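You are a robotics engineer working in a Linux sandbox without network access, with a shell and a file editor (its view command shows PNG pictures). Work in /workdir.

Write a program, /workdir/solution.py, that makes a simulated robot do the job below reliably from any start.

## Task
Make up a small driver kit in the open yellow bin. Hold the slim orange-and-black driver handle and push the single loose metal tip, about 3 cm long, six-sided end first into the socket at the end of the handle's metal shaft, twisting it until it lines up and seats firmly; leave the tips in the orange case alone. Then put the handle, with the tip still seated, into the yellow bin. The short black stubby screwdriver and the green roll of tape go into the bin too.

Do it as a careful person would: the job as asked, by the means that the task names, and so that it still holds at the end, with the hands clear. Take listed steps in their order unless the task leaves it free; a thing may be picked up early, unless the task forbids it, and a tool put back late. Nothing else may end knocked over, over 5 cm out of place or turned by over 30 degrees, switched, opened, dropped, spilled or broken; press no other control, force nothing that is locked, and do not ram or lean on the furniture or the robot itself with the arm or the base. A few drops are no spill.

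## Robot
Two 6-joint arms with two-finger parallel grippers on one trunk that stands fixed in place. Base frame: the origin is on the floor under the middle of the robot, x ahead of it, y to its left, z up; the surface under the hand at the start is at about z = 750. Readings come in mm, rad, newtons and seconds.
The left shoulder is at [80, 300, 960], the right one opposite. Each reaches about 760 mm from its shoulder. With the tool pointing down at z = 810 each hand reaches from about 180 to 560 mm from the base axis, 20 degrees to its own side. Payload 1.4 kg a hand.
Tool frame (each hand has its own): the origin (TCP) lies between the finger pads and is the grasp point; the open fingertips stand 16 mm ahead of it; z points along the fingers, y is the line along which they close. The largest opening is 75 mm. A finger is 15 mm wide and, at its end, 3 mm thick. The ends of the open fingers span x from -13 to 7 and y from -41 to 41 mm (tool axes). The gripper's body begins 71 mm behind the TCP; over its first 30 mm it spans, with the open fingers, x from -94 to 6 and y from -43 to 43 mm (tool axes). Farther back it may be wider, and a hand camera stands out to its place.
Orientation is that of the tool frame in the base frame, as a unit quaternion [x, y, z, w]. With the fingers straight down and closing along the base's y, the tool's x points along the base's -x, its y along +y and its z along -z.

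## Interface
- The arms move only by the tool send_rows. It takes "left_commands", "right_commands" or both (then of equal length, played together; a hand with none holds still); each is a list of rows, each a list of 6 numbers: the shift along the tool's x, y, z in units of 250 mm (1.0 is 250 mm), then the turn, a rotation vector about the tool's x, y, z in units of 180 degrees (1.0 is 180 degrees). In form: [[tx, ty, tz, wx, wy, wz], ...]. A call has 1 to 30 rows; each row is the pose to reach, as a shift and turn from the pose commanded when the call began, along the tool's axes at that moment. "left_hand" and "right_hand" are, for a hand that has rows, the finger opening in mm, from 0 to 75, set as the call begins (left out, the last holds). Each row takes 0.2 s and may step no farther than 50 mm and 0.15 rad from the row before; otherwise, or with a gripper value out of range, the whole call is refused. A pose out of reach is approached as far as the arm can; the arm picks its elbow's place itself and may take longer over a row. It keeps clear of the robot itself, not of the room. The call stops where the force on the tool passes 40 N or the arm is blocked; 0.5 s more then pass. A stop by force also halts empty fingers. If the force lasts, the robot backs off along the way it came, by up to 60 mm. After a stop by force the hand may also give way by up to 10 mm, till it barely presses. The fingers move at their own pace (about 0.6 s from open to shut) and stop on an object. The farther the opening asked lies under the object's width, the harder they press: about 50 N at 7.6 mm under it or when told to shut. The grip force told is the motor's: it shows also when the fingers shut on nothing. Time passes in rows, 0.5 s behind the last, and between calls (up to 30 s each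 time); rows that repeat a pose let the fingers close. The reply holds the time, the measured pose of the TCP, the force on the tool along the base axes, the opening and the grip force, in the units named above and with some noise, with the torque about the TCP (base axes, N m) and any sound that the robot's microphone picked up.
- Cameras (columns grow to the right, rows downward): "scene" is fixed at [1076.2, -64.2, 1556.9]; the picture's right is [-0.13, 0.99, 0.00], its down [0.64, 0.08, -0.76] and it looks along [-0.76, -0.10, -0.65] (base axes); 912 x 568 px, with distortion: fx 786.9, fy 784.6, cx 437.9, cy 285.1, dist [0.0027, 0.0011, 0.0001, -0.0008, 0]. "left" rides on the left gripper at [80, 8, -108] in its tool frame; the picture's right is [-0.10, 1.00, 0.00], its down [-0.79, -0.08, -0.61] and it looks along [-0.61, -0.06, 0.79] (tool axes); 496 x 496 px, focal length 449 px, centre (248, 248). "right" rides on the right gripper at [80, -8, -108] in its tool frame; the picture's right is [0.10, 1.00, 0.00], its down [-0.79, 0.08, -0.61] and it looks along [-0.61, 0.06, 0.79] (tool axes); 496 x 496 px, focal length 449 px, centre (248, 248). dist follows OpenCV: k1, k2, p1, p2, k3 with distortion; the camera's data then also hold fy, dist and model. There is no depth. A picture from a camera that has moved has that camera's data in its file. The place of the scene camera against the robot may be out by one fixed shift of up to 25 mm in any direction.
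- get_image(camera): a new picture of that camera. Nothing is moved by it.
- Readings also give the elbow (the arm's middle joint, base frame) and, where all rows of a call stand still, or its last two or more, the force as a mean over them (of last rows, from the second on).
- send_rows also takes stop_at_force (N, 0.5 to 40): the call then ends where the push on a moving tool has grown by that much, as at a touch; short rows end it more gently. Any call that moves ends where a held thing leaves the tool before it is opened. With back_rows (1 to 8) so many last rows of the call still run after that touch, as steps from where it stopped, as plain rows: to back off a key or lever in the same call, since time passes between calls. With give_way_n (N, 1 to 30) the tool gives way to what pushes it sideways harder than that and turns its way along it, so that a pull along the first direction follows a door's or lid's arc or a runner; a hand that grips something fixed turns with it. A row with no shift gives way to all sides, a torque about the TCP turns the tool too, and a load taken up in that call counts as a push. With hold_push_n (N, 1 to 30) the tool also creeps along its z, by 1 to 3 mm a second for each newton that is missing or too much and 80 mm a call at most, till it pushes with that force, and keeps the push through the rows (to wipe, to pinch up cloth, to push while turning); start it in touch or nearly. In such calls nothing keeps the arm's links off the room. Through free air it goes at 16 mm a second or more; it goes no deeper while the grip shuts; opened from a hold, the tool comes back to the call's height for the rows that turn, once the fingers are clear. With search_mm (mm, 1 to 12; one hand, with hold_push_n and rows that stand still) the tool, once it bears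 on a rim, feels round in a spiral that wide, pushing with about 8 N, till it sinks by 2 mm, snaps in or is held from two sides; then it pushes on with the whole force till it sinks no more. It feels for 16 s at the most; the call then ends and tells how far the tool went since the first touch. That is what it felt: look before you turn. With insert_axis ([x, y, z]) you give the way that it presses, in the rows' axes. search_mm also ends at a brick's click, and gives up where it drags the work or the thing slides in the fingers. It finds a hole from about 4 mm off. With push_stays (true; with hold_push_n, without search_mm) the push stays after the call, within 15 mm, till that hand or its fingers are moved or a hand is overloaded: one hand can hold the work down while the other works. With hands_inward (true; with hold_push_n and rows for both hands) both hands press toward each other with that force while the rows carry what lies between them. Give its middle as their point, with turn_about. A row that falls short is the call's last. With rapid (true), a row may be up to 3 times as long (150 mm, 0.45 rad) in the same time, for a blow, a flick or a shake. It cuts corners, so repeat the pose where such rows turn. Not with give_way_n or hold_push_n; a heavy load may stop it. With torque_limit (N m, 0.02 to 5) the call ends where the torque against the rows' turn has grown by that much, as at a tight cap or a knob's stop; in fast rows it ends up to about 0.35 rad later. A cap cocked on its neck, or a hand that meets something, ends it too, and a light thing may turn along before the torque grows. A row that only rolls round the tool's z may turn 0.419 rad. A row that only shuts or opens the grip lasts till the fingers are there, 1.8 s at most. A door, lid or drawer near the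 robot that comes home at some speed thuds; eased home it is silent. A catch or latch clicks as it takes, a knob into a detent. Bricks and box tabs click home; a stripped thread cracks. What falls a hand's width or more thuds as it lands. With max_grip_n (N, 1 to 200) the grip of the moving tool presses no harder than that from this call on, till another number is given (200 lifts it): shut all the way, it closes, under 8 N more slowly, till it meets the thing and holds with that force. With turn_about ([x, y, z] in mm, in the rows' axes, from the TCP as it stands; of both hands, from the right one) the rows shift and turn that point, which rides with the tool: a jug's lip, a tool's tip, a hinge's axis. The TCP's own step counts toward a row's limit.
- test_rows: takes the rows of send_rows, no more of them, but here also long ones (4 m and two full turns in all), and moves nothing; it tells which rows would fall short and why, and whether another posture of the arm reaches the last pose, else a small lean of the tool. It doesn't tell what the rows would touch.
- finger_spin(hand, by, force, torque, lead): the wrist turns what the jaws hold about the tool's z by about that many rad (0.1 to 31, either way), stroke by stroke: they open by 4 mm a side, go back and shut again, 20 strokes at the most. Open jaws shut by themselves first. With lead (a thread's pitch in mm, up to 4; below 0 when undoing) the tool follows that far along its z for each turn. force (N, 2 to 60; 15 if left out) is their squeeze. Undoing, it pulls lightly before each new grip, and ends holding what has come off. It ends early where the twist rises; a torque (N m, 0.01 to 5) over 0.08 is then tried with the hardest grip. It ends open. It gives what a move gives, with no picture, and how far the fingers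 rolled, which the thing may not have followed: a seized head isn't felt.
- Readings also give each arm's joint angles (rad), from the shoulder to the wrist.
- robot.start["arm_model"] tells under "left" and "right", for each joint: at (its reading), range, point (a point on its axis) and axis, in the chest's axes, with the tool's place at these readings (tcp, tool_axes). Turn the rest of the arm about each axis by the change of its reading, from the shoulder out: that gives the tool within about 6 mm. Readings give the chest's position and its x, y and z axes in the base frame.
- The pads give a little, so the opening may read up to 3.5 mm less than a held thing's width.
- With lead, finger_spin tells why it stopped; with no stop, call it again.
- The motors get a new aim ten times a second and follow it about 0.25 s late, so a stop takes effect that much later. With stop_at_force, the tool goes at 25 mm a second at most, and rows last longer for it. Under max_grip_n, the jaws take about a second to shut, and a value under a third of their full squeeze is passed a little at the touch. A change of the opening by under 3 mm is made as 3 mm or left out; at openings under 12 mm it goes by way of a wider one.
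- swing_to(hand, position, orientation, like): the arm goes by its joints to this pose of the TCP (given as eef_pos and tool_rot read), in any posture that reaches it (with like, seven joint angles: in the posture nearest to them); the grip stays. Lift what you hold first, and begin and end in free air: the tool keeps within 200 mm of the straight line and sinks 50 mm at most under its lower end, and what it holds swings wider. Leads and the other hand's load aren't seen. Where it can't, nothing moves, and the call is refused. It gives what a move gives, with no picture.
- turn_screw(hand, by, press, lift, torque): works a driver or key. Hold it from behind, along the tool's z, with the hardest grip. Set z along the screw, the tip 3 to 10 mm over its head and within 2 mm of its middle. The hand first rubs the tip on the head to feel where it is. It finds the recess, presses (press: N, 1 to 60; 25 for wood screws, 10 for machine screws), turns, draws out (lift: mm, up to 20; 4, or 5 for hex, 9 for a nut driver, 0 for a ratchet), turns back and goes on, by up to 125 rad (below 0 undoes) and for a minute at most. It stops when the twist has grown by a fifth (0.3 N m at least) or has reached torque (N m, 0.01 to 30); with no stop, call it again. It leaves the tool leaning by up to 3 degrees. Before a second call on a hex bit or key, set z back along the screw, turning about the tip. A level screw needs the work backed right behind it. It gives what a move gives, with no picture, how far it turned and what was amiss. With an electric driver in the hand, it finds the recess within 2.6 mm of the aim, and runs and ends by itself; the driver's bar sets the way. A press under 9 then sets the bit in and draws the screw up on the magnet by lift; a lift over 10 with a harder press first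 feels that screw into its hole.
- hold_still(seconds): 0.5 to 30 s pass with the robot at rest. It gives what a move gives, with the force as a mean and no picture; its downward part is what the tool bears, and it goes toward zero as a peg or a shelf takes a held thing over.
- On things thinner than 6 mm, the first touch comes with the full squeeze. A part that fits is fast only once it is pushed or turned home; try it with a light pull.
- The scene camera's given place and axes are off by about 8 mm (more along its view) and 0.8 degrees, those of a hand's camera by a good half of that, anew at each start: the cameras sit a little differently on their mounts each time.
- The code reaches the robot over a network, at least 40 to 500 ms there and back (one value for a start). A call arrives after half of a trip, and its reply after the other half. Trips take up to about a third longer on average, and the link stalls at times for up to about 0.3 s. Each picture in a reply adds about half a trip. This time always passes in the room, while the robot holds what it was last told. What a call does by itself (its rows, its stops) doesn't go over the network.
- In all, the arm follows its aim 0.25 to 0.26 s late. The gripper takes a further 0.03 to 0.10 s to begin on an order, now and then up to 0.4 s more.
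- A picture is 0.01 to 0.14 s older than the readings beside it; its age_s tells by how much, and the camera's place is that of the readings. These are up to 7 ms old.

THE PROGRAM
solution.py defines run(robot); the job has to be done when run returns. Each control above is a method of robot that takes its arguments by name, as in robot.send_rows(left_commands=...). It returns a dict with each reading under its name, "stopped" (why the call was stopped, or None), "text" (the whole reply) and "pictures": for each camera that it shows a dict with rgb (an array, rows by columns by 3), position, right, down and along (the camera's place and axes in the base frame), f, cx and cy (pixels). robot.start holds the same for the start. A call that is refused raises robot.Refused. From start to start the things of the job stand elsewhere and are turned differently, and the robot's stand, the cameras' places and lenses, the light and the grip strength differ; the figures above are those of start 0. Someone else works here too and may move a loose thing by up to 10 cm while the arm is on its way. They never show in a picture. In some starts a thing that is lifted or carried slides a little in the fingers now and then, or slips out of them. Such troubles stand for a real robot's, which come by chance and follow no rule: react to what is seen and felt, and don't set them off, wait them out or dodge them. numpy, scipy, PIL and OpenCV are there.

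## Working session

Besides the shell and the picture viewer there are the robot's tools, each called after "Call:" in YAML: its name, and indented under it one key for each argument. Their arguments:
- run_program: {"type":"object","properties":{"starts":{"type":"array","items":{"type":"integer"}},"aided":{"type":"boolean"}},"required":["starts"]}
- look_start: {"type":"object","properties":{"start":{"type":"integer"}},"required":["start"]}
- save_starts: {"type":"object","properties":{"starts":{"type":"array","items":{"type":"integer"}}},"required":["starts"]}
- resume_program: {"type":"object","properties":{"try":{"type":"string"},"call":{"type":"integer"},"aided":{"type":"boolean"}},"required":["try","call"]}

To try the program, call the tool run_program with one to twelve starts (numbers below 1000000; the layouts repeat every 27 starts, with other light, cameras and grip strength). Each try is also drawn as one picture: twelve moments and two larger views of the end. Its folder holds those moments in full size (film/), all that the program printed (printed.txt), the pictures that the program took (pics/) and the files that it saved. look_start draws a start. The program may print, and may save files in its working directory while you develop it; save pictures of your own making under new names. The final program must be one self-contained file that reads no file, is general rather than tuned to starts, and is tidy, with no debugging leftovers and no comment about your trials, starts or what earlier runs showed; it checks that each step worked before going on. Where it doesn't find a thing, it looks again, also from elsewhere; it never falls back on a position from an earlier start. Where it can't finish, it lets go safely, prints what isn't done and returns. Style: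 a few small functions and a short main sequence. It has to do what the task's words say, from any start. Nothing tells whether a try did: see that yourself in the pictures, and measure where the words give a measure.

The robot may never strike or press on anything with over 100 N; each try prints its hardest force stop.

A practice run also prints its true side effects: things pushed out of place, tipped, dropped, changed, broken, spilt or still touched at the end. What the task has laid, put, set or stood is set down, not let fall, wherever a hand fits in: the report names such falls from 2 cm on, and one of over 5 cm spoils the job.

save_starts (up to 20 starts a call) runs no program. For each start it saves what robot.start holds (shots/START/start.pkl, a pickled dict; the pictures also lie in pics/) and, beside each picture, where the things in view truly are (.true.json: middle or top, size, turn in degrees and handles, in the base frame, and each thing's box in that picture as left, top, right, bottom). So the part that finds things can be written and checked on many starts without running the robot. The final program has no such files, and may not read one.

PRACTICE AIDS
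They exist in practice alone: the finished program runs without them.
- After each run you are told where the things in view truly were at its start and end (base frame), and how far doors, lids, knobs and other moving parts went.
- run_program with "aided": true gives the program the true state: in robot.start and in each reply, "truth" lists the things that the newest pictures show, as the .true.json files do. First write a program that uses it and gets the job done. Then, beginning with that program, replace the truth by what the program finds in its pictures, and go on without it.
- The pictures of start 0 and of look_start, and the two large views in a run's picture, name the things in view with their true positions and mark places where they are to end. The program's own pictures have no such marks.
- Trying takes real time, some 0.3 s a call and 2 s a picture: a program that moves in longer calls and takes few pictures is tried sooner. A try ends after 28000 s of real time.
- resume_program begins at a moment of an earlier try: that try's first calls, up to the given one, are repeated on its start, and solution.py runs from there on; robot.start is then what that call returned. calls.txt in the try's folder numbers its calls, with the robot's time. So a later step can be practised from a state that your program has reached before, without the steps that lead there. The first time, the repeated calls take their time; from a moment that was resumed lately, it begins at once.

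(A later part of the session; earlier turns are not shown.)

View /tmp/a.png

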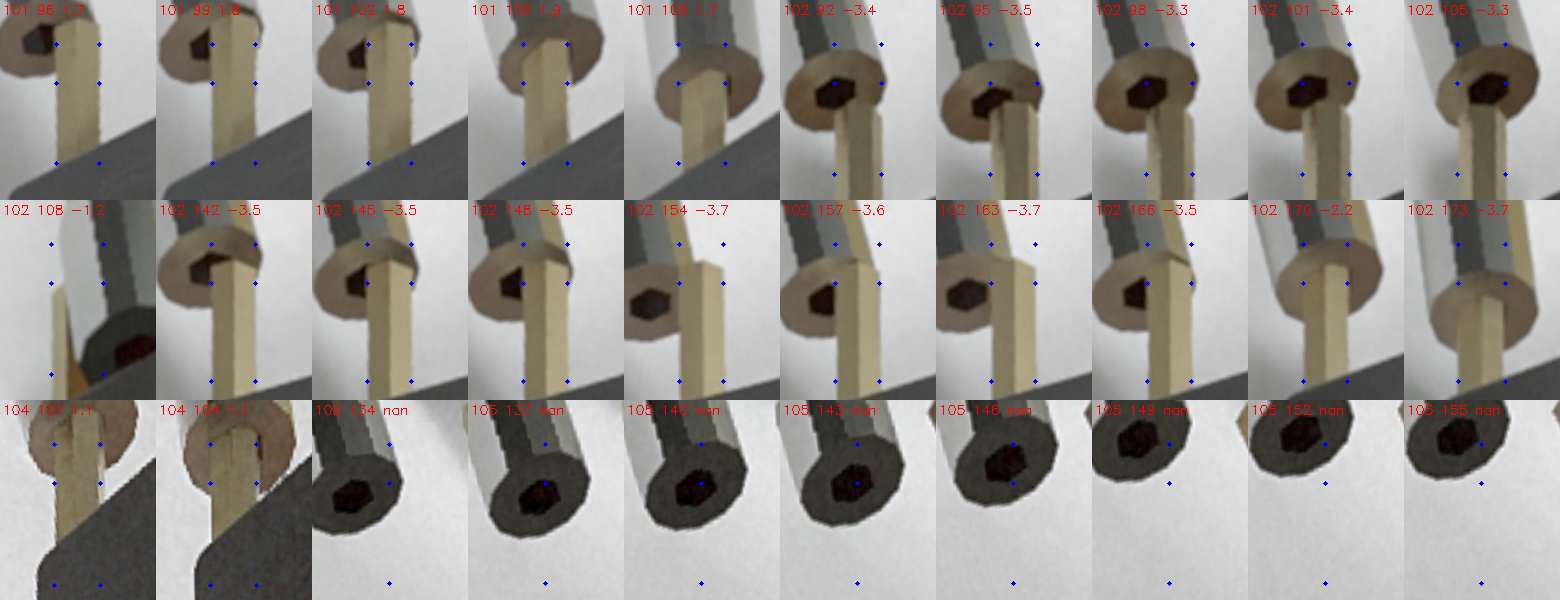

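```bash
cd /workdir; wc -l src/*; cat src/g_mate.py
```

```text
   62 src/a_head.py
  196 src/b_arm.py
  264 src/c_see.py
   62 src/d_bin.py
   66 src/e_eyes.py
  386 src/f_grip.py
  308 src/g_mate.py
   72 src/h_main.py
 1416 total
# ---------------------------------------------------------------- seating the tip

TIP_GRIPS = [Grip(0, 0, -6.8, 0, skew) for skew in (0, -10, 10, -20, 20, -30, 30)]
HANDLE_GRIPS = [Grip(0, -20, 7)]
SOCKET = np.array([40, 0, -7.5]), ry(np.radians(20)) @ rz(np.pi) @ rx(np.radians(78))  # roughly, in the left tool's frame
SHAFT = 3.82  # radius of the orange shaft
TILT, DIP = [0, 16, 0], -2  # turned so and this far off the middle, the tip leads with a corner into the hole
MEETING = np.array([380, 50, 840])
SMOOTH_JOINTS = ("right", 0), ("right", 5), ("left", 5)
ASIDE = np.array([0.4, 0, 0, 0, 0, 0])  # the left arm's swing away from the right hand


def fit_rod(view, point, axis, colour, radius, span, leeway=0, reach=1):
    """Fit a rod's axis and radius to its edges, where it is not hidden within a span along it from a point.
    Its slope may change by `leeway`, and its place by `reach`."""
    across = view.frame(point, axis)[0]
    s, t = np.arange(*span, 0.3), np.arange(-1.3 * radius - reach, 1.3 * radius + reach, 0.04)
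    widths = 0.04 * colour(view.strip(point, axis, across, s, t)).sum(1)
    s = s[widths > np.clip(0.8 * widths.max(), 0.7 * radius, 1.6 * radius)]
    if len(s) < 7:
        raise Failed("a part is hidden from the camera")
    middle, slopes = point + axis * s.mean(), np.arange(-leeway, leeway + 0.001, 0.005) * (len(s) > 15)
    strips = np.array([view.strip(middle, axis + slope * across, across, s - s.mean(), t) for slope in slopes])
    edges = stats.trim_mean(ndimage.gaussian_filter1d(strips, 4, axis=2, order=1, mode="nearest"), 0.2, axis=1)
    best = ndimage.gaussian_filter1d(np.square(edges).sum((1, 2)), 3).argmax()
    rise = ndimage.gaussian_filter1d(colour(strips[best]).mean(0), 5, order=1, mode="nearest")
    pairs = (rise[:, None] - rise) * (abs((t - t[:, None]) / 2 - radius) < 0.22 * radius)
    low, high = t[list(np.unravel_index(pairs.argmax(), pairs.shape))]
    axis = unit(axis + slopes[best] * across)
    return middle + across * (low + high) / 2 - axis * s.mean(), axis, (high - low) / 2


def find_hole(view, point, axis):
    """The middle of the six-sided hole in the socket's face, and the direction to one of its corners."""
    across, toward = view.frame(point, axis)

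    def clearness(centres, twist, apothem, step):
        angles = twist + np.pi / 6 + np.repeat(np.arange(6), 5)[:, None] * np.pi / 3
        normal = np.cos(angles) * toward + np.sin(angles) * across
        rim = apothem * (normal + np.tile(np.linspace(-0.42, 0.42, 5), 6)[:, None] * np.cross(axis, normal))
        outer, inner = (np.log(light(view.sample(centres[:, None] + rim + k * normal)) + 0.05) for k in (step, -step))
        return np.sort(outer - inner, axis=1)[:, :24].mean(1)

    centres = point + np.arange(-3, 3, 0.2)[:, None] * axis
    point = centres[clearness(centres, 0, 2.2, 0.9).argmax()]
    centres = point + grid(0.7, 0.05).reshape(-1, 3) @ [axis, across, toward]
    trials = list(product(np.radians(np.arange(-30, 30, 1.5)), (2.0, 2.1, 2.2, 2.3)))
    scores = np.array([clearness(centres, *trial, 0.2) for trial in trials])
    trial, centre = np.unravel_index(scores.argmax(), scores.shape)
    return centres[centre], toward * np.cos(trials[trial][0]) + across * np.sin(trials[trial][0])


def find_socket(view, mouth, axis, reach):
    """The socket's mouth and axis, from the orange shaft behind it. The shaft's width tells how far away it is."""
    for reach in (reach, 4, 3):
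        behind = 12 * axis + 3 * view.frame(mouth, axis)[1]
        end, score = find_end(view, mouth + behind, axis, orange, SHAFT, 8, reach)
        if score < 0.6:
            raise Failed("the socket is not to be seen")
        mouth, axis, radius = fit_rod(view, end - behind, axis, orange, SHAFT, (13.5, 28), 0.1)
        mouth = view.origin + (mouth - view.origin) * SHAFT / radius
    return mouth, axis


def frame_of(axis, second):
    third = unit(np.cross(axis, second))
    return np.column_stack([axis, np.cross(third, axis), third])


def compose(pose, inner):
    return pose[0] + pose[1] @ inner[0], pose[1] @ inner[1]


def invert(pose):
    return -pose[0] @ pose[1], pose[1].T


def measure_tip(view, pose):
    """The tip's six-sided end in the right tool's frame, with x pointing out of it and z to a corner."""
    p, R = pose
    end, score = find_tip_end(view, p + R @ [19.5, 0, 14], -R[:, 0], 7)
    ahead = (end - p) @ R[:, 0]
    if score < 0.4 or not 17.5 < ahead < 22.5:
        return None
    end, axis, radius = fit_rod(view, end, -R[:, 0], clean_brass, 2.2, (1.5, ahead - 9), 0.1)
    facets = view.strip(end, axis, view.frame(end, axis)[0], np.arange(2, 7, 0.3), np.array([-1.6, -0.6, 0.6, 1.6]))
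    ridges = abs(np.diff(light(facets).mean(0)))  # held by its flats, it looks slimmer and has a ridge in the middle
    held_by_corners = max(ridges[0], ridges[2]) - ridges[1] + (radius - 2.15) / 5 > 0
    return (end - p) @ R, frame_of(-axis @ R, [0, 1, 0]) @ rx(-np.pi / 6 * held_by_corners)


def measure_socket(view, pose, roughly):
    """The socket in the left tool's frame, with x leading into it and z to a corner."""
    p, R = pose
    mouth, axis = find_socket(view, p + R @ roughly[0], R @ roughly[1][:, 0], 16)
    mouth, corner = find_hole(view, mouth, axis)
    frames = [R.T @ frame_of(axis, corner) @ rx(np.radians(twist)) for twist in range(30, 360, 60)]
    return (mouth - p) @ R, max(frames, key=lambda frame: frame[:, 1] @ roughly[1][:, 1])


class Mating:
    """Brings the held tip into the held socket. Offsets, turns (degrees) and forces are in the socket's frame."""

    def __init__(self, bench):
        self.bench, self.arms, self.eyes = bench, bench.arms, bench.eyes
        self.shift, self.bend = np.zeros(3), np.zeros(3)  # where the readings of the two arms disagree

    def measure(self):
        """See how both parts sit in the fingers. Returns whether the tip sticks out as far as it has to."""
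        self.tip = measure_tip(self.eyes.view("right"), self.arms.pose("right"))
        if self.tip:
            roughly = SOCKET[0], SOCKET[1] @ self.tip[1]
            self.socket = measure_socket(self.eyes.view("left"), self.arms.pose("left"), roughly)
        return self.tip is not None

    def mouth(self, hand=None):
        p, R = compose(hand or self.arms.pose("left"), self.socket)
        return p + self.shift, Rotation.from_rotvec(self.bend).as_matrix() @ R

    def relation(self):
        return compose(invert(self.mouth()), compose(self.arms.pose("right"), self.tip))

    def offset(self):
        return self.relation()[0]

    def hands_at(self, place, apart):
        """The hands' poses for a meeting place, which is the mouth's position and the right tool's orientation."""
        mouth = place[0], place[1] @ self.tip[1]
        return {"left": compose(mouth, invert(self.socket)),
                "right": compose(compose(mouth, ([-apart, 0, 0], np.eye(3))), invert(self.tip))}

    def meeting_places(self):
        """Places at which the right turret moves the tip along its axis, the best first:
        with bent arms, and with each camera seeing both parts before the bare mat."""
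        rated = []
        for *point, roll in product((350, 380, 410), range(-80, 200, 30), (840, 900), (30, 42, 54)):
            place = np.array(point, float), down(bearing(point - base("right")) - 90, 0, roll)
            poses = self.hands_at(place, 10)
            value = min(self.bench.comfort(hand, pose) for hand, pose in poses.items())
            if value > 0:
                value += min(-R[2, 2] for _, R in poses.values()) - np.linalg.norm(point - MEETING) / 300
                for hand, (p, R) in poses.items():
                    ray = point - 10 * place[1][:, 0] - p - R @ self.eyes.place[hand]
                    ground = point + np.outer(TABLE + np.array([0, 20, 40]) - point[2], ray / ray[2])
                    value += ramp(self.eyes.room(ground).min(), 0, 45) * (0.9 if hand == "left" else 0.5)
                value -= sum(np.linalg.norm(point - tried) < 50 for tried in self.bench.meetings)
                rated.append((value, place))
        return [place for _, place in sorted(rated, key=lambda pair: -pair[0])]

    def meet(self):
        """Bring the right hand to a meeting place, and swing the left one in from outside. Returns the place."""
        bench, arms = self.bench, self.arms
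        for place in self.meeting_places()[:30]:
            bench.stand_clear("left", place[0])
            poses = self.hands_at(place, 35)
            way = bench.route("right", poses["right"])
            spare = inverse("right", (poses["right"][0] - [35, 0, 0], poses["right"][1]))
            if way and arms.allows("right", [*way, spare]):
                arms.move("right", way)
                left = inverse("left", poses["left"])
                way = bench.route("left", forward("left", left + ASIDE))
                if way and arms.allows("left", [*way, left]):
                    bench.meetings.append(place[0])
                    arms.move("left", way)
                    arms.move("left", [left])
                    return place
        raise Failed("there is no place for the hands to meet")

    def look(self, reach, leeway=0):
        """Each camera finds the other hand's part. The tip's slope is fitted only with some leeway."""
        right, left, (mouth, frame) = self.eyes.view("right"), self.eyes.view("left"), self.mouth()
        seen, axis = find_socket(right, mouth, frame[:, 0], reach)
        self.shift, self.bend = self.shift + seen - mouth, self.bend + np.cross(frame[:, 0], axis)
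        ray, rise = unit(seen - right.origin), right.frame(seen, axis)[1]
        for reach in (7, 2):
            end, frame = compose(self.arms.pose("right"), self.tip)
            end, back = end - self.shift, Rotation.from_rotvec(-self.bend).apply(-frame[:, 0])
            seen, score = find_end(left, end, back, brass, 2.15, 6, reach)
            if score < 0.45:
                break
            seen = seen + back * ((end - seen) @ back) * (leeway == 0)
            seen, seen_back, _ = fit_rod(left, seen, back, 1.5, self.tip[0][0] - 10.5, 2.15, leeway)
            across = left.frame(seen, seen_back)[0]
            self.shift = self.shift - ray * ((seen - end) @ across) / (ray @ across)
            self.bend = self.bend - np.cross(axis, rise) * (back @ across) / (rise @ across)

    def gauge(self):
        """How deep the tip is in, as the right camera sees the socket on the tip's line."""
        view, (mouth, frame), (end, tip) = self.eyes.view("right"), self.mouth(), compose(self.arms.pose("right"), self.tip)
        seen, axis = find_socket(view, mouth, frame[:, 0], 10)
        ray, (across, rise) = unit(seen - view.origin), view.frame(end, tip[:, 0])
        farther = (end - seen) @ rise / (ray @ rise)
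        self.shift = self.shift + seen + farther * ray - mouth
        if abs(farther) > 7 or abs((end - seen) @ across) > 2.5:
            raise Failed("the tip is beside the socket")
        return self.offset()[0]

    def anchor(self):
        """Reckon further moves from where the arms stand now."""
        self.rest = self.arms.joints("left")
        for hand in SIDE:
            self.arms.trail[hand] = self.arms.command[hand] - self.arms.joints(hand)

    def target(self):
        return self.mouth(forward("left", self.rest))

    def joints(self, offset, turn):
        end = np.array(offset), Rotation.from_euler("xyz", turn, degrees=True).as_matrix()
        return inverse("right", compose(compose(self.target(), end), invert(self.tip)))

    def place(self, apart):
        """Bring the tilted tip before the mouth, without touching."""
        self.anchor()
        goal, away = self.joints([-apart, 0, DIP], TILT), self.joints([-apart - 14, 0, DIP], TILT)
        for _ in range(4):
            self.arms.ease("right", goal, away)
            self.arms.learn("right", goal, 0.8)
            if np.linalg.norm((self.offset() - [-apart, 0, DIP]) * [0.5, 1, 1]) < 3:
                break
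        self.bench.check_hold("right")
        self.bench.check_hold("left")

    def creep(self, step):
        """Shift the tip against the socket with the three joints that turn without jerks."""
        arms, (mouth, frame) = self.arms, self.mouth()
        goals, effects = {hand: arms.aim(hand) for hand in SIDE}, []
        for hand, joint in SMOOTH_JOINTS:
            points, axes, _ = chain(hand, arms.joints(hand))
            effects.append(-SIDE[hand] * np.cross(axes[joint], mouth - points[joint]) @ frame)
        for (hand, joint), turn in zip(SMOOTH_JOINTS, np.linalg.solve(np.transpose(effects), step)):
            goals[hand][joint] += np.clip(turn, -0.07, 0.07)
        arms.together(goals, 2)

    def press(self, offset, turn, force, rows=8, **options):
        """Move the tip to an offset and turn against the socket, the two arms bearing on each other with a force."""
        q, (mouth, frame) = self.joints(offset, turn), self.target()
        self.arms.together({"right": q + lean("right", q, mouth, frame @ force),
                            "left": self.rest + lean("left", self.rest, mouth, -frame @ force)}, rows, **options)

    def aim(self):
        """Bring the tilted tip's leading corner to the middle of the hole."""
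        for apart in (24, 15, 7, 0):
            self.place(apart)
            with suppress(Failed):
                self.look(DISCORD, 0.3)
                break
        for _ in range(4):
            self.place(6)
            self.look(8, 0.2)
            if np.linalg.norm(self.offset()[1:] - [0, DIP]) < 3:
                break
        for _ in range(9):
            error = [-0.6, 0, DIP] - self.offset()
            if np.linalg.norm(error * [0.5, 1, 1]) < 0.6:
                return
            self.creep(0.85 * error)
            self.look(4)

    def enter(self):
        """Slide the corner to the hole's wall, and twist till the tip sinks. Returns that twist."""
        self.anchor()
        tilted = Rotation.from_matrix(self.relation()[1]).as_euler("xyz", degrees=True)
        self.press([0, 0, DIP], tilted, [1, 0, 0], 4)
        for turn in (tilted, (0, 7, 0), (0, 3, 0), (12, 6, 0), (-10, 6, 0), (24, 6, 0), (34, 6, 0)):
            self.press([0.5, 0, 0], turn, [2, 0, 1.8])
            self.look(6)
            if np.linalg.norm(self.offset()[1:]) > 2.5:
                break
            if self.offset()[0] > 2.2:
                return turn[0]
        raise Failed("the tip did not enter the socket")

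    def drive(self, turn):
        """Push straight in till the tip snaps home, letting both arms take up what they are off the line."""
        depth = self.offset()[0]
        for force in (2, 3, 4, 5, 6.5, 8):
            self.press([depth, 0, 0], turn, [force, 0, 0])
            depth = self.gauge()
            if self.bench.seated():
                return depth
            self.arms.learn("right", self.joints([depth, 0, 0], turn), 0.4)
            self.arms.learn("left", self.rest, 0.4)
        raise Failed("the tip did not snap in")

    def let_go(self, depth, turn):
        """Open the fingers round the tip without pulling at it."""
        self.press([depth + 1.3, 0, 0], turn, [1, 0, 0])
        del self.bench.held["right"]
        self.press([depth + 1.3, 0, 0], turn, [1, 0, 0], 3, right_hand=28)

    def withdraw(self):
        p, R = self.arms.pose("right")
        self.arms.together({"left": self.rest, "right": inverse("right", (p - 42 * R[:, 0], R))}, 8)
        self.arms.move("left", [self.rest + ASIDE])

    def seat(self):
        place = self.meet()
        self.anchor()
        try:
            if not self.measure():
                raise Failed("the tip has slid in the fingers")
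            self.arms.move("left", [inverse("left", self.hands_at(place, 35)["left"])])
            self.aim()
            turn = self.enter(), 0, 0
            self.let_go(self.drive(turn), turn)
        finally:
            self.withdraw()
```

```bash
cd /workdir; cat src/a_head.py src/b_arm.py
```

```text
"""Seat the loose tip in the driver handle, then put handle, stubby driver and tape into the bin.

Lengths are in mm and forces in N. A pose is a pair (position, rotation matrix) in the base frame.
"""
import re
from contextlib import suppress
from dataclasses import dataclass, replace
from itertools import product

import cv2
import numpy as np
from scipy import ndimage, optimize, stats
from scipy.spatial.transform import Rotation

TABLE = 750.0
UP = np.array([0.0, 0.0, 1.0])
SIDE = {"left": 1, "right": -1}
OTHER = {"left": "right", "right": "left"}


class Failed(Exception):
    """A step did not work out."""


def unit(v):
    return np.asarray(v, float) / np.linalg.norm(v)


def ramp(v, zero, one):
    return np.clip((v - zero) / (one - zero), 0, 1)


def heading(degrees):
    return np.array([np.cos(np.radians(degrees)), np.sin(np.radians(degrees)), 0.0])


def bearing(v):
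    return np.degrees(np.arctan2(v[1], v[0]))


def rx(a):
    return np.array([[1, 0, 0], [0, np.cos(a), -np.sin(a)], [0, np.sin(a), np.cos(a)]])


def ry(a):
    return np.array([[np.cos(a), 0, np.sin(a)], [0, 1, 0], [-np.sin(a), 0, np.cos(a)]])


def rz(a):
    return np.array([[np.cos(a), -np.sin(a), 0], [np.sin(a), np.cos(a), 0], [0, 0, 1]])


def turned(degrees):
    """Rotation matrix of a rotation vector in degrees."""
    return Rotation.from_rotvec(np.radians(degrees)).as_matrix()


def down(yaw, pitch=0, roll=0):
    """Fingers down, tool x heading `yaw`; then rolled about that heading and pitched about tool y."""
    return rz(np.radians(yaw)) @ rx(np.pi + np.radians(roll)) @ ry(np.radians(pitch))


# ---------------------------------------------------------------- the arms

UPPER_ARM, FOREARM, FOREARM_BEND, WRIST = 264.0, 252.2, 0.240, 74.2
TCP_OFFSET = np.array([43.95, 0, 166.08])
LOWEST = np.array([-2.58, -1.536, FOREARM_BEND + 0.35, -1.536, -1.536, -2.059])
HIGHEST = np.array([2.58, 2.059, 3.054, 1.536, 1.536, 2.059])
STIFFNESS = np.array([80, 80, 80, 10, 10, 10]) * 1000.0  # N mm per rad
STICTION = np.array([0.004, 0.014, 0.005, 0.007, 0.008, 0.008])  # rad
FROM_ABOVE = np.array([0, -0.03, -0.02, 0.045, 0, 0])


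def base(hand):
    return np.array([60, 300 * SIDE[hand], 960.0])


def chain(hand, q):
    """A point on each joint's axis, these axes, and the tool's orientation."""
    turret = rz(q[0])
    shoulder = base(hand) + 20 * turret[:, 0]
    elbow = shoulder + UPPER_ARM * (turret @ ry(q[1]))[:, 2]
    knuckle = elbow + FOREARM * (turret @ ry(q[1] + q[2] - FOREARM_BEND))[:, 2]
    link = turret @ ry(q[1] + q[2] + q[3])
    wrist, R = knuckle + WRIST * link[:, 2], link @ rx(q[4]) @ rz(q[5])
    return [base(hand), shoulder, elbow, knuckle, wrist, wrist], [UP, *3 * [turret[:, 1]], link[:, 0], R[:, 2]], R


def forward(hand, q):
    points, _, R = chain(hand, q)
    return points[-1] + R @ TCP_OFFSET, R


def inverse(hand, pose):
    wrist = pose[0] - pose[1] @ TCP_OFFSET - base(hand)
    turret = np.arctan2(wrist[1], wrist[0])
    M = rz(-turret) @ pose[1]
    pitch = np.arctan2(M[0, 2], M[2, 2]) % (2 * np.pi)
    r, z = np.hypot(*wrist[:2]) - 20 - WRIST * np.sin(pitch), wrist[2] - WRIST * np.cos(pitch)
    bend = np.arccos(np.clip((r * r + z * z - UPPER_ARM ** 2 - FOREARM ** 2) / (2 * UPPER_ARM * FOREARM), -1, 1))
    shoulder = np.arctan2(r, z) - np.arctan2(FOREARM * np.sin(bend), UPPER_ARM + FOREARM * np.cos(bend))
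    elbow = bend + FOREARM_BEND
    return np.array([turret, shoulder, elbow, pitch - shoulder - elbow, -np.arcsin(M[1, 2]), np.arctan2(M[1, 0], M[1, 1])])


def slack(hand, pose, joints=slice(6)):
    """How far the joints stay from their limits at a pose, in rad; below zero out of reach."""
    q = inverse(hand, pose)
    return np.minimum(q - LOWEST, HIGHEST - q)[joints].min()


def lean(hand, q, point, force):
    """How far the soft joints must be sent past q to press with a force at a point."""
    points, axes, _ = chain(hand, q)
    return np.cross(axes, point - np.array(points)) @ force / STIFFNESS


def raised(pose, height):
    return pose[0] + height * UP, pose[1]


def leaned_out(hand, pose, degrees):
    """The pose with the fingers swung away from the arm's base."""
    return pose[0], turned(unit(np.cross(pose[0] - base(hand), UP)) * degrees) @ pose[1]


def column(hand, pose, top):
    """Poses straight up from a pose to a height, leaning out where the arm could not reach otherwise."""
    poses, degrees = [pose], 0
    for z in np.linspace(pose[0][2], top, int(np.ceil(max(top - pose[0][2], 0) / 30)) + 1)[1:]:
        upright = np.append(pose[0][:2], z), pose[1]
        while degrees < min(z - pose[0][2], 120) / 2 and slack(hand, leaned_out(hand, upright, degrees), [2, 3]) < 0.08:
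            degrees += 2
        poses.append(leaned_out(hand, upright, degrees))
    return poses


def waypoints(hand, stations):
    """Joint positions from the first station through the others, close enough together to be rows."""
    path = []
    for a, b in zip(stations, stations[1:]):
        (p, R), (p1, R1) = forward(hand, a), forward(hand, b)
        turn = Rotation.from_matrix(R.T @ R1).magnitude()
        rows = max(np.linalg.norm(p1 - p) / 35, turn / 0.11, abs(b - a).max() / 0.09, abs(b - a)[:3].max() / 0.065)
        path += list(np.linspace(a, b, int(rows) + 2)[1:])
    return path


class Arms:
    """Moves the arms by their joints, and learns by how much these trail their commands."""

    def __init__(self, robot):
        self.robot, self.state, self.sounds = robot, robot.start, []
        self.command = {hand: self.joints(hand) for hand in SIDE}
        self.trail = {hand: np.zeros(6) for hand in SIDE}

    def pose(self, hand):
        return np.array(self.state[f"{hand}_eef_pos"]), Rotation.from_quat(self.state[f"{hand}_tool_rot"]).as_matrix()

    def joints(self, hand):
        return inverse(hand, self.pose(hand))

    def aim(self, hand):
        return self.command[hand] - self.trail[hand]

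    def gap(self, hand):
        return self.state[f"{hand}_finger_gap"]

    def listen(self, reply):
        self.sounds += re.findall("snap|pop", str(reply.get("heard")))
        return reply

    def sent(self, hand, q):
        now = self.command[hand]
        return np.clip(q + self.trail[hand], np.minimum(LOWEST + 0.02, now), np.maximum(HIGHEST - 0.02, now))

    def rows(self, hand, path):
        p0, R0 = forward(hand, self.command[hand])
        rows, last = [], np.zeros(3)
        for q in path:
            p, R = forward(hand, self.sent(hand, q))
            turn = Rotation.from_matrix(R0.T @ R).as_rotvec() / np.pi
            last = turn - 2 * unit(turn) if np.linalg.norm(turn - last) > 1 else turn
            rows.append([*(p - p0) @ R0 / 250, *last])
        return {f"{hand}_commands": np.array(rows).tolist()}

    def allows(self, hand, stations):
        """Whether the arm can pass these joint positions without meeting the robot itself."""
        path = waypoints(hand, [self.aim(hand), *stations])
        path = path[::-(len(path) // 30 + 1)][::-1]
        with suppress(self.robot.Refused):
            return "fall short" not in self.robot.test_rows(**self.rows(hand, path))["text"]

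    def send(self, paths, **options):
        """Play one call's rows; raises Failed where the call is cut short."""
        for hand, path in paths.items():
            options.update(self.rows(hand, path))
        try:
            self.state = self.robot.send_rows(**options)
        except self.robot.Refused as refusal:
            raise Failed(f"a move was refused: {refusal}")
        self.listen(self.state)
        stop = self.state["stopped"] or ("out of reach" in self.state["text"] and "out of reach")
        for hand, path in paths.items():
            self.command[hand] = self.joints(hand) if stop else self.sent(hand, path[-1])
        if stop:
            raise Failed(f"a move was cut short: {stop}")

    def together(self, goals, rows, **options):
        self.send({hand: np.linspace(self.aim(hand), goal, rows + 1)[1:] for hand, goal in goals.items()}, **options)

    def align(self, hand):
        """Command the present pose outright, after a call that ended at an unknown one."""
        p, R = forward(hand, self.command[hand])
        with suppress(self.robot.Refused):
            self.state = self.robot.swing_to(hand=hand, position=p.tolist(), like=self.state[f"{hand}_joint angles"],
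                                             orientation=Rotation.from_matrix(R).as_quat().tolist())

    def follow(self, hand, stations, gap=None, **options):
        path = waypoints(hand, [self.aim(hand), *stations])
        if gap is not None:
            options[f"{hand}_hand"] = gap
        for start in range(0, len(path), 20):
            self.send({hand: path[start:start + 20]}, **options)

    def learn(self, hand, wanted, gain=1.0):
        self.trail[hand] = np.clip(self.trail[hand] + gain * (wanted - self.joints(hand)), -0.08, 0.08)

    def move(self, hand, stations, gap=None):
        """Move through free air."""
        self.follow(hand, stations, gap)
        self.learn(hand, stations[-1], 0.7)

    def ease(self, hand, goal, away, *onward):
        """Come to `goal` from the side of `away`, every joint far enough to take up its friction."""
        back = np.where(away - goal < -0.004, -1, 1) * np.maximum(abs(away - goal), 3 * STICTION)
        self.follow(hand, [goal + k * back for k in (1, 1, 0.8, 0.6, 0.4, 0.2, 0)] + list(onward))

    def hover(self, hand, pose):
        q = inverse(hand, pose)
        self.ease(hand, q, q + FROM_ABOVE)
        self.learn(hand, q)

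    def touch(self, hand, pose):
        """Press the fingertips lightly on what lies under them; a little harder while they stay short of the pose."""
        q, near = inverse(hand, pose), inverse(hand, raised(pose, 6))
        self.ease(hand, near, near + FROM_ABOVE, near, q, q + lean(hand, q, pose[0], -2 * UP))
        before = np.inf
        for force in (3.2, 4.4, 5.6):
            short = self.pose(hand)[0][2] - pose[0][2]
            if short < 1.5 or before - short < 1:
                break
            before = short
            self.follow(hand, [q + lean(hand, q, pose[0], -force * UP)])

    def set_gap(self, hand, gap, squeeze=200):
        self.follow(hand, 5 * [self.aim(hand)], gap, max_grip_n=squeeze)
```

```bash
cd /workdir; cat src/c_see.py src/d_bin.py src/e_eyes.py
```

```text
# ---------------------------------------------------------------- pictures

class View:
    """A picture with its camera. Colours are scaled so that the pale mat is white, and its shadows grey."""

    def __init__(self, picture, origin, axes):
        self.origin, self.axes = origin, axes
        self.focal = np.array([picture["f"], picture.get("fy", picture["f"])])
        self.centre = np.array([picture["cx"], picture["cy"]]) - 0.5
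        self.dist = picture.get("dist", np.zeros(5))
        rgb = picture["rgb"].astype(np.float32)
        top = rgb.max(2)
        pale = rgb.min(2) > 0.68 * top
        pale &= top >= np.percentile(top[pale], 70)
        image = rgb / np.median(rgb[pale], 0)
        grey = ramp(light(image), 0.2, 0.3) * ramp(np.ptp(image, axis=2) / (light(image) + 0.05), 0.3, 0.15)
        grey *= ramp(abs(image @ np.float32([1, -2, 1])) / (light(image) + 0.05), 0.14, 0.07)
        cast = cv2.GaussianBlur(image * grey[..., None], (0, 0), 7) + 0.02
        self.image = image * (cast[..., :1] / cast[..., 2:]) ** np.float32([-0.5, 0, 0.5])
        self.open = np.ones(top.shape, np.float32)
        self.trust = 0.5  # how well a part of a thing is taken to fit where it is out of sight

    def mask_fingers(self, pose, gap):
        """Mark where the camera's own gripper hides the room."""
        p, R = pose
        rows, columns = np.indices(self.open.shape)
        flat = (np.stack([columns, rows], -1) - self.centre) / self.focal
        eye, ray = (self.origin - p) @ R, np.dstack([flat, self.open]) @ self.axes.T @ R
        step = (eye[0] - 9) / np.maximum(-ray[..., 0], 1e-3)
        y, z = eye[1] + ray[..., 1] * step, eye[2] + ray[..., 2] * step
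        y_far = abs(eye[1] + ray[..., 1] * step * (1.2 + (16 - z) / 100))
        beside = abs(y) > gap / 2 + 8 + (16 - z) / 2.5
        self.open *= (z > 19) | ((z > -66) & ((y_far < gap / 2) | beside))

    def pixel(self, points):
        u = ((points - self.origin) @ self.axes).astype(np.float32)
        x, y = np.moveaxis(np.clip(u[..., :2] / np.maximum(u[..., 2:], 1), -1.3, 1.3), -1, 0)
        k1, k2, p1, p2, k3 = self.dist
        r = x * x + y * y
        bent = [x * k + 2 * p1 * x * y + p2 * (r + 2 * x * x), y * k + 2 * p2 * x * y + p1 * (r + 2 * y * y)]
        return (np.stack(bent, -1) * self.focal + self.centre).astype(np.float32)

    def sample(self, points):
        return cv2.remap(self.image, self.pixel(points), None, cv2.INTER_LINEAR)

    def rate(self, colour, points, hidden):
        """How well a table of points shows a colour, from 0 to 1; `hidden` for those out of sight."""
        pixels = self.pixel(points)
        seen = cv2.remap(self.open, pixels, None, cv2.INTER_NEAREST)
        return np.where(seen, colour(cv2.remap(self.image, pixels, None, cv2.INTER_LINEAR)), hidden)

    def strip(self, start, along, across, s, t):
        return self.sample(start + s[:, None, None] * along + t[None, :, None] * across)

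    def frame(self, point, axis):
        """For a rod through a point: the direction across it in the picture, and that toward the camera."""
        across = unit(np.cross(axis, point - self.origin))
        return across, np.cross(axis, across)


def light(c):
    return (c[..., 0] + c[..., 1] + c[..., 2]) / 3


def warmth(c):
    return (c[..., 0] - c[..., 2]) / (c[..., 0] + c[..., 2] + 0.1)


def hue(c):
    return (c[..., 1] - c[..., 2]) / np.maximum(c[..., 0] - c[..., 2], 0.02)


def orange(c):
    return ramp(warmth(c), 0.22, 0.38) * ramp(hue(c), 0.75, 0.65) * ramp(c[..., 0], 0.3, 0.45)


def yellow(c):
    return ramp(warmth(c), 0.1, 0.22) * ramp(hue(c), 0.6, 0.7)


def brass(c):
    return ramp(warmth(c), 0.02, 0.11) * ramp(warmth(c), 0.6, 0.45) * ramp(hue(c), 0.35, 0.55)


def clean_brass(c):
    """Brass as against wood, and against what is orange or yellow."""
    return ramp(warmth(c), 0.02, 0.11) * ramp(warmth(c), 0.5, 0.35) * ramp(hue(c), 0.48, 0.6)


def bright_brass(c):
    return brass(c) * ramp(light(c), 0.17, 0.32)


def green(c):
    return ramp((c[..., 1] - np.maximum(c[..., 0], c[..., 2])) / (c[..., 1] + 0.05), 0.06, 0.15)


def black(c):
    return ramp(light(c), 0.6, 0.42) * ramp(abs(c[..., 0] - c[..., 1]) / (light(c) + 0.1), 0.16, 0.08)


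def contrast(c):
    """For points in pairs, inside and outside of a black body."""
    inside, outside = c[:, ::2], c[:, 1::2]
    brighter = ramp(light(outside) / (light(inside) + 0.02), 1.05, 1.5)
    return np.repeat(np.maximum(brighter, black(inside) - black(outside)), 2, axis=1)


def mat(c):
    return ramp(light(c), 0.3, 0.5) * ramp(abs(warmth(c)), 0.16, 0.06) * (1 - green(c))


def other_than(colour):
    return lambda c: 1 - colour(c)


# ---------------------------------------------------------------- finding things on the table

def band(start, end, radius):
    """Points on the near side of a cylinder, as (along, across, toward the camera)."""
    return np.array([(s, radius * t, radius * np.sqrt(1 - t * t))
                     for s in np.linspace(start, end, 8) for t in (-0.85, -0.45, 0, 0.45, 0.85)])


def flanks(colour, start, end, offset):
    """The ground on either side of a rod."""
    return [(colour, np.array([(s, side * (offset + k), 0) for s in np.linspace(start, end, 8) for k in (0, 2)]))
            for side in (-1, 1)]


def outlines(start, end, radius, depth=1):
    """The two edges of a dark rod."""
    return [(contrast, np.array([(s, side * t, 0) for s in np.linspace(start, end, 6) for k in (2.5, 4.5)
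                                 for t in (depth * (radius - k), radius + k)])) for side in (-1, 1)]


def rim(end, radius, degrees):
    """The outline of a dark rod's flat end; a fourth coordinate runs across the rod toward that outline."""
    out = np.sign(end)
    return contrast, np.array([(end + out * k, (radius + k) * np.sin(a), 0, out * (radius + k) * np.cos(a))
                               for a in np.radians(degrees) for k in (-2.5, 2.5, -4.5, 4.5)])


def ring(height, radii, start=0, end=360):
    return np.array([(height, *(r * heading(a))[:2]) for r in radii for a in np.arange(start, end, 15)])


@dataclass
class Shape:
    """A turned body: its radius, its ends along its axis, the height of its middle over the table, and
    the colours that groups of points show. The first colour is the one that catches the eye."""
    radius: float
    ends: tuple
    height: float
    marks: list


SHAPES = {  # the axis points to the tip's six-sided end, the handle's socket, the stubby's blade
    "tip": Shape(2.2, (-14, 14), 2, [
        (bright_brass, band(-2, 13, 2)), (brass, band(-13, -4, 1)), (mat, ring(0, (20, 26, 32))[:, [1, 2, 0]]),
        *flanks(other_than(brass), -2, 14, 3), *flanks(other_than(brass), -14, -4, 2.3),
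        (other_than(brass), band(15, 17, 2)), (other_than(brass), band(-17, -15, 1))]),
    "handle": Shape(9, (-52, 68), 9, [
        (orange, band(-2.5, 15, 8.4)), (orange, band(23, 37, 3.7)), (black, band(-39, -4.5, 9.1)),
        (other_than(orange), band(40.5, 49, 4.8)), *flanks(other_than(orange), 24, 50, 5), *outlines(-37, -6, 9.1)]),
    "stubby": Shape(17.5, (-20, 70), 17, [
        (black, band(-15, 15, 16)), (black, band(20, 29, 11)), *outlines(-13, 10, 17),
        rim(-19, 15, range(-60, 61, 20)), rim(31, 12, (-75, -55, -35, 35, 55, 75)), *outlines(44, 68, 2, 0),
        (contrast, np.array([(s, t, 0) for t in (-1, 0, 1) for s in (63, 77, 66, 83)]))]),
    "tape": Shape(31, (0, 0), 9.5, [
        (green, ring(9.5, (23, 26, 30))), (other_than(green), ring(9.5, (12, 19.5))),
        (other_than(green), np.r_[ring(9.5, (33,), 180), ring(-9.5, (33,), 0, 180)])]),
}


@dataclass
class Thing:
    name: str
    centre: np.ndarray
    yaw: float
    score: float = 0.0
    slant: np.ndarray = 0  # by how much it lies elsewhere for each mm that the table is higher

    def spine(self):
        return self.centre + np.linspace(*SHAPES[self.name].ends, 8)[:, None] * heading(self.yaw)


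def grid(reach, step):
    """Level offsets up to `reach` either way, as a table."""
    steps = np.arange(-int(reach / step), int(reach / step) + 1) * step
    return np.stack(np.meshgrid(steps, steps, [0], indexing="ij"), -1)[:, :, 0]


def blurred(table, sigma):
    return cv2.GaussianBlur(table.astype(np.float32), (0, 0), sigma, borderType=cv2.BORDER_CONSTANT)


def best_first(things):
    return sorted(things, key=lambda thing: -thing.score)


def match(view, name, centre, reach, step, yaws):
    """The best fit of a thing's shape within `reach` of `centre`."""
    axes = [UP if name == "tape" else heading(yaw) for yaw in yaws]
    frames = np.array([[axis, *view.frame(centre, axis)] for axis in axes])
    frames = np.concatenate([frames, frames[:, 2:] * np.sign(frames[:, :1] @ (centre - view.origin))[..., None]], 1)
    centres = centre + grid(reach, step).reshape(-1, 3)
    score = 1.0
    for k, (colour, marks) in enumerate(SHAPES[name].marks):
        points = (centres[:, None, None] + marks @ frames[:, :marks.shape[1]]).reshape(-1, len(marks), 3)
        score = score * np.sqrt(0.02 + 0.98 * view.rate(colour, points, view.trust if k else 0.1).mean(1))
    best = score >= 0.995 * score.max()
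    place, turn = np.divmod(np.flatnonzero(best)[best.sum() // 2], len(yaws))
    return Thing(name, centres[place], yaws[turn] % 360, score.max())


def refine(view, thing):
    for step, turn in ((1.0, 3), (0.4, 1)):
        yaws = thing.yaw + turn * np.arange(-3, 4)
        yaws = {"tape": [0], "tip": [*yaws, *yaws + 180]}.get(thing.name, yaws)
        thing = match(view, thing.name, thing.centre, 4 * step, step, yaws)
    return thing


def detect(view, name, centre, reach, ground=mat):
    """What looks like the named thing within `reach` of `centre`, the best fit first."""
    shape = SHAPES[name]
    step = min(3.0, shape.radius / 2.2)
    points = np.array([centre[0], centre[1], TABLE + shape.height]) + grid(reach, step)
    colour, around = view.rate(shape.marks[0][0], points, 0), max(2.3 * shape.radius, 10) / step
    blob = blurred(colour, shape.radius / step)
    peaks = (blob == ndimage.maximum_filter(blob, int(30 / step))) & (blob > 0.02)
    blob = np.maximum(blob - 1.6 * blurred(colour, around), blob / 20) * blurred(view.rate(ground, points, 0.8), around) ** 2
    yaws = np.arange(0, 1 if name == "tape" else 360, 5)
    found = [match(view, name, point, 6 * step + 2, max(step, 1.5), yaws[::3])
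             for point in points[peaks][np.argsort(-blob[peaks])[:7]]]
    found = [match(view, name, thing.centre, 4 * step + 2, max(0.7 * step, 1), yaws) for thing in best_first(found)[:3]]
    return best_first(refine(view, thing) for thing in best_first(found)[:2])


def find_end(view, point, axis, colour, radius, length, reach):
    """The end of a coloured rod that runs along `axis` from near `point`, and how clearly it shows."""
    across, _ = view.frame(point, axis)
    s, t = np.arange(-reach - 4, reach + length, 0.2), np.arange(-reach - radius - 2, reach + radius + 2, 0.2)
    strip = colour(view.strip(point, axis, across, s, t)).astype(np.float32)
    s, t = np.meshgrid(np.arange(-4, length, 0.2), np.arange(-radius - 2, radius + 2, 0.2), indexing="ij")
    rod, front, sides = (s > 0) & (abs(t) < radius), (s < 0) & (abs(t) < radius), (s > 0) & (abs(t) > radius)
    kernel = rod / rod.sum() - front / front.sum() / 2 - sides / sides.sum() / 2
    score = cv2.matchTemplate(strip, kernel.astype(np.float32), cv2.TM_CCORR)
    i, j = np.unravel_index(score.argmax(), score.shape)
    return point + axis * (0.2 * i - reach) + across * (0.2 * j - reach), score[i, j]


def find_tip_end(view, end, axis, reach):
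    """The middle of the tip's six-sided end, whose face shows, and how clearly."""
    rim = 2 * view.frame(end, axis)[1]
    seen, score = find_end(view, end - rim, axis, brass, 2.1, 8, reach)
    return seen + rim, score


FLOOR = np.array([330, 50, TABLE]) + grid(600, 10)


# ---------------------------------------------------------------- the bin

BIN_LENGTH, BIN_WIDTH, BIN_HEIGHT, BIN_FRONT = 235, 150, 125, 65


@dataclass
class Bin:
    """The middle of the bin's floor, and the heading of its length toward the low front wall."""
    centre: np.ndarray
    yaw: float

    def point(self, along, across, height):
        """A point by its distance from the back wall, from the centre line and from the floor."""
        return self.centre + rz(np.radians(self.yaw)) @ [along - BIN_LENGTH / 2, across, height]

    def distance(self, points):
        half = np.array([BIN_LENGTH, BIN_WIDTH, BIN_HEIGHT]) / 2
        local = (points - self.centre) @ rz(np.radians(self.yaw)) - UP * half
        return np.linalg.norm(np.maximum(abs(local) - half, 0), axis=-1)

    def covers(self, point):
        return self.distance(np.append(point[:2], TABLE + 50)) == 0

    def faces(self):
        corners = np.array([(0, -1), (0, 1), (1, 1), (1, -1)]) * [BIN_LENGTH, BIN_WIDTH / 2]
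        tops = (BIN_HEIGHT, BIN_HEIGHT, BIN_FRONT, BIN_HEIGHT)
        faces = [[(*a, 0), (*b, 0), (*b, top), (*a, top)] for a, b, top in zip(corners, np.roll(corners, -1, 0), tops)]
        return np.array([[self.point(*corner) for corner in face] for face in [*faces, np.c_[corners, [0] * 4]]])


def fit_bin(view, guess, hand=None):
    """The bin near a guess whose outline best matches the yellow in a view, and how well it does.
    From a hand at a given place the view's height and tilt are fitted too."""
    colour = yellow(view.image)
    gain = colour - (0.3 + 0.7 * mat(view.image)) * (1 - colour) * view.open

    def outline(x):
        faces = Bin(guess.centre + [x[0], x[1], 0], guess.yaw + x[2] / 2).faces()
        if hand is not None:
            faces = hand + (faces + x[3] * UP - hand) @ turned(heading(guess.yaw + 90) * x[4] / 5)
        mask = np.zeros(gain.shape, np.uint8)
        for pixels in view.pixel(faces):
            cv2.fillConvexPoly(mask, (pixels * 16).astype(np.int32), 1, shift=4)
        return mask > 0

    x = np.zeros(3 if hand is None else 5)
    for step in (30, 15, 8):
        simplex = x + step * np.r_[np.eye(len(x)), [[-0.3] * len(x)]]
        x = optimize.minimize(lambda x: -gain[outline(x)].sum() / gain.size, x, method="Nelder-Mead",
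                              options={"initial_simplex": simplex, "xatol": 0.5, "fatol": 1e-4}).x
    match = gain[outline(x)].sum() / max(colour.sum(), 0.3 * outline(x).sum(), 1)
    return Bin(guess.centre + [x[0], x[1], 0], guess.yaw + x[2] / 2), match


def spot_bin(view):
    """A rough place of the bin, and how well it matches the view."""
    blob = cv2.GaussianBlur(view.rate(yellow, FLOOR + 65 * UP, 0), (0, 0), 5)
    centre = FLOOR.reshape(-1, 3)[blob.argmax()] + 3 * UP
    fits = [fit_bin(view, Bin(centre, bearing(centre) + turn)) for turn in (-45, 0, 45)]
    return max(fits, key=lambda fit: fit[1])


# ---------------------------------------------------------------- the cameras

def camera_axes(picture):
    return np.column_stack([picture["right"], picture["down"], picture["along"]])


def fingertips(gray):
    """The pixels of the two open fingertips, which stand dark before a brighter ground."""
    gray, found = cv2.GaussianBlur(gray, (0, 0), 0.8), []
    for left, top in ((50, 120), (296, 120)):
        window = gray[top:top + 170, left:left + 150]
        level = (np.percentile(window[-25:], 15) + np.median(window[:60])) / 2
        labels, _ = ndimage.label(window <= level)
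        rows, columns = np.nonzero(labels == 1 + np.bincount(labels[-1], minlength=2)[1:].argmax())
        first = rows.min(initial=170)
        found.append([left + np.median(np.append(columns[rows <= first + 3], 75)), top + first - 0.5])
    return np.array(found)


class Eyes:
    """Takes views. Learns from the fingertips where each hand camera sits, and keeps a map of the bare mat."""

    def __init__(self, robot, arms):
        self.robot, self.arms = robot, arms
        self.given, self.place, self.axes, self.brightest = {}, {}, {}, {}
        for hand in SIDE:
            picture, (p, R) = robot.start["pictures"][hand], arms.pose(hand)
            self.given[hand] = self.place[hand] = (picture["position"] - p) @ R
            self.axes[hand] = R.T @ camera_axes(picture)
            self.brightest[hand] = picture["rgb"].mean(2)
        self.bare = np.zeros(FLOOR.shape[:2])

    def calibrate(self, hand, picture):
        self.brightest[hand] = np.maximum(self.brightest[hand], picture["rgb"].mean(2))
        flat = (fingertips(self.brightest[hand]) + 0.5 - [picture["cx"], picture["cy"]]) / picture["f"]
        rays = np.c_[flat, [1, 1]] @ self.axes[hand].T
        rays /= rays[:, 2:]
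        place = [6, 0, 16] - rays.mean(0) * 78 / (rays[1, 1] - rays[0, 1])
        if np.linalg.norm(place - self.given[hand]) < 16 and abs(rays[0, 0] - rays[1, 0]) < 0.03:
            self.place[hand] = place

    def view(self, camera):
        picture = self.arms.listen(self.robot.get_image(camera=camera))["pictures"][camera]
        if camera == "scene":
            return View(picture, np.array(picture["position"]), camera_axes(picture))
        if self.arms.gap(camera) > 73:
            self.calibrate(camera, picture)
        p, R = self.arms.pose(camera)
        view = View(picture, p + R @ self.place[camera], R @ self.axes[camera])
        view.mask_fingers((p, R), self.arms.gap(camera))
        return view

    def chart(self, view, centre, reach):
        near = np.linalg.norm((FLOOR - centre)[..., :2], axis=-1) < reach
        self.bare = np.where(near, view.rate(mat, FLOOR, self.bare), self.bare)

    def mark(self, thing, bare):
        apart = np.linalg.norm((FLOOR[:, :, None] - thing.spine())[..., :2], axis=-1).min(-1)
        self.bare[apart < SHAPES[thing.name].radius + 15] = bare

    def room(self, points):
        """How far points lie from anything but bare mat."""
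        free = ndimage.distance_transform_edt(np.pad(self.bare[1:-1, 1:-1] > 0.5, 1)) * 10
        return ndimage.map_coordinates(free, (np.array(points) - FLOOR[0, 0]).T[:2] / 10, order=1).T
```

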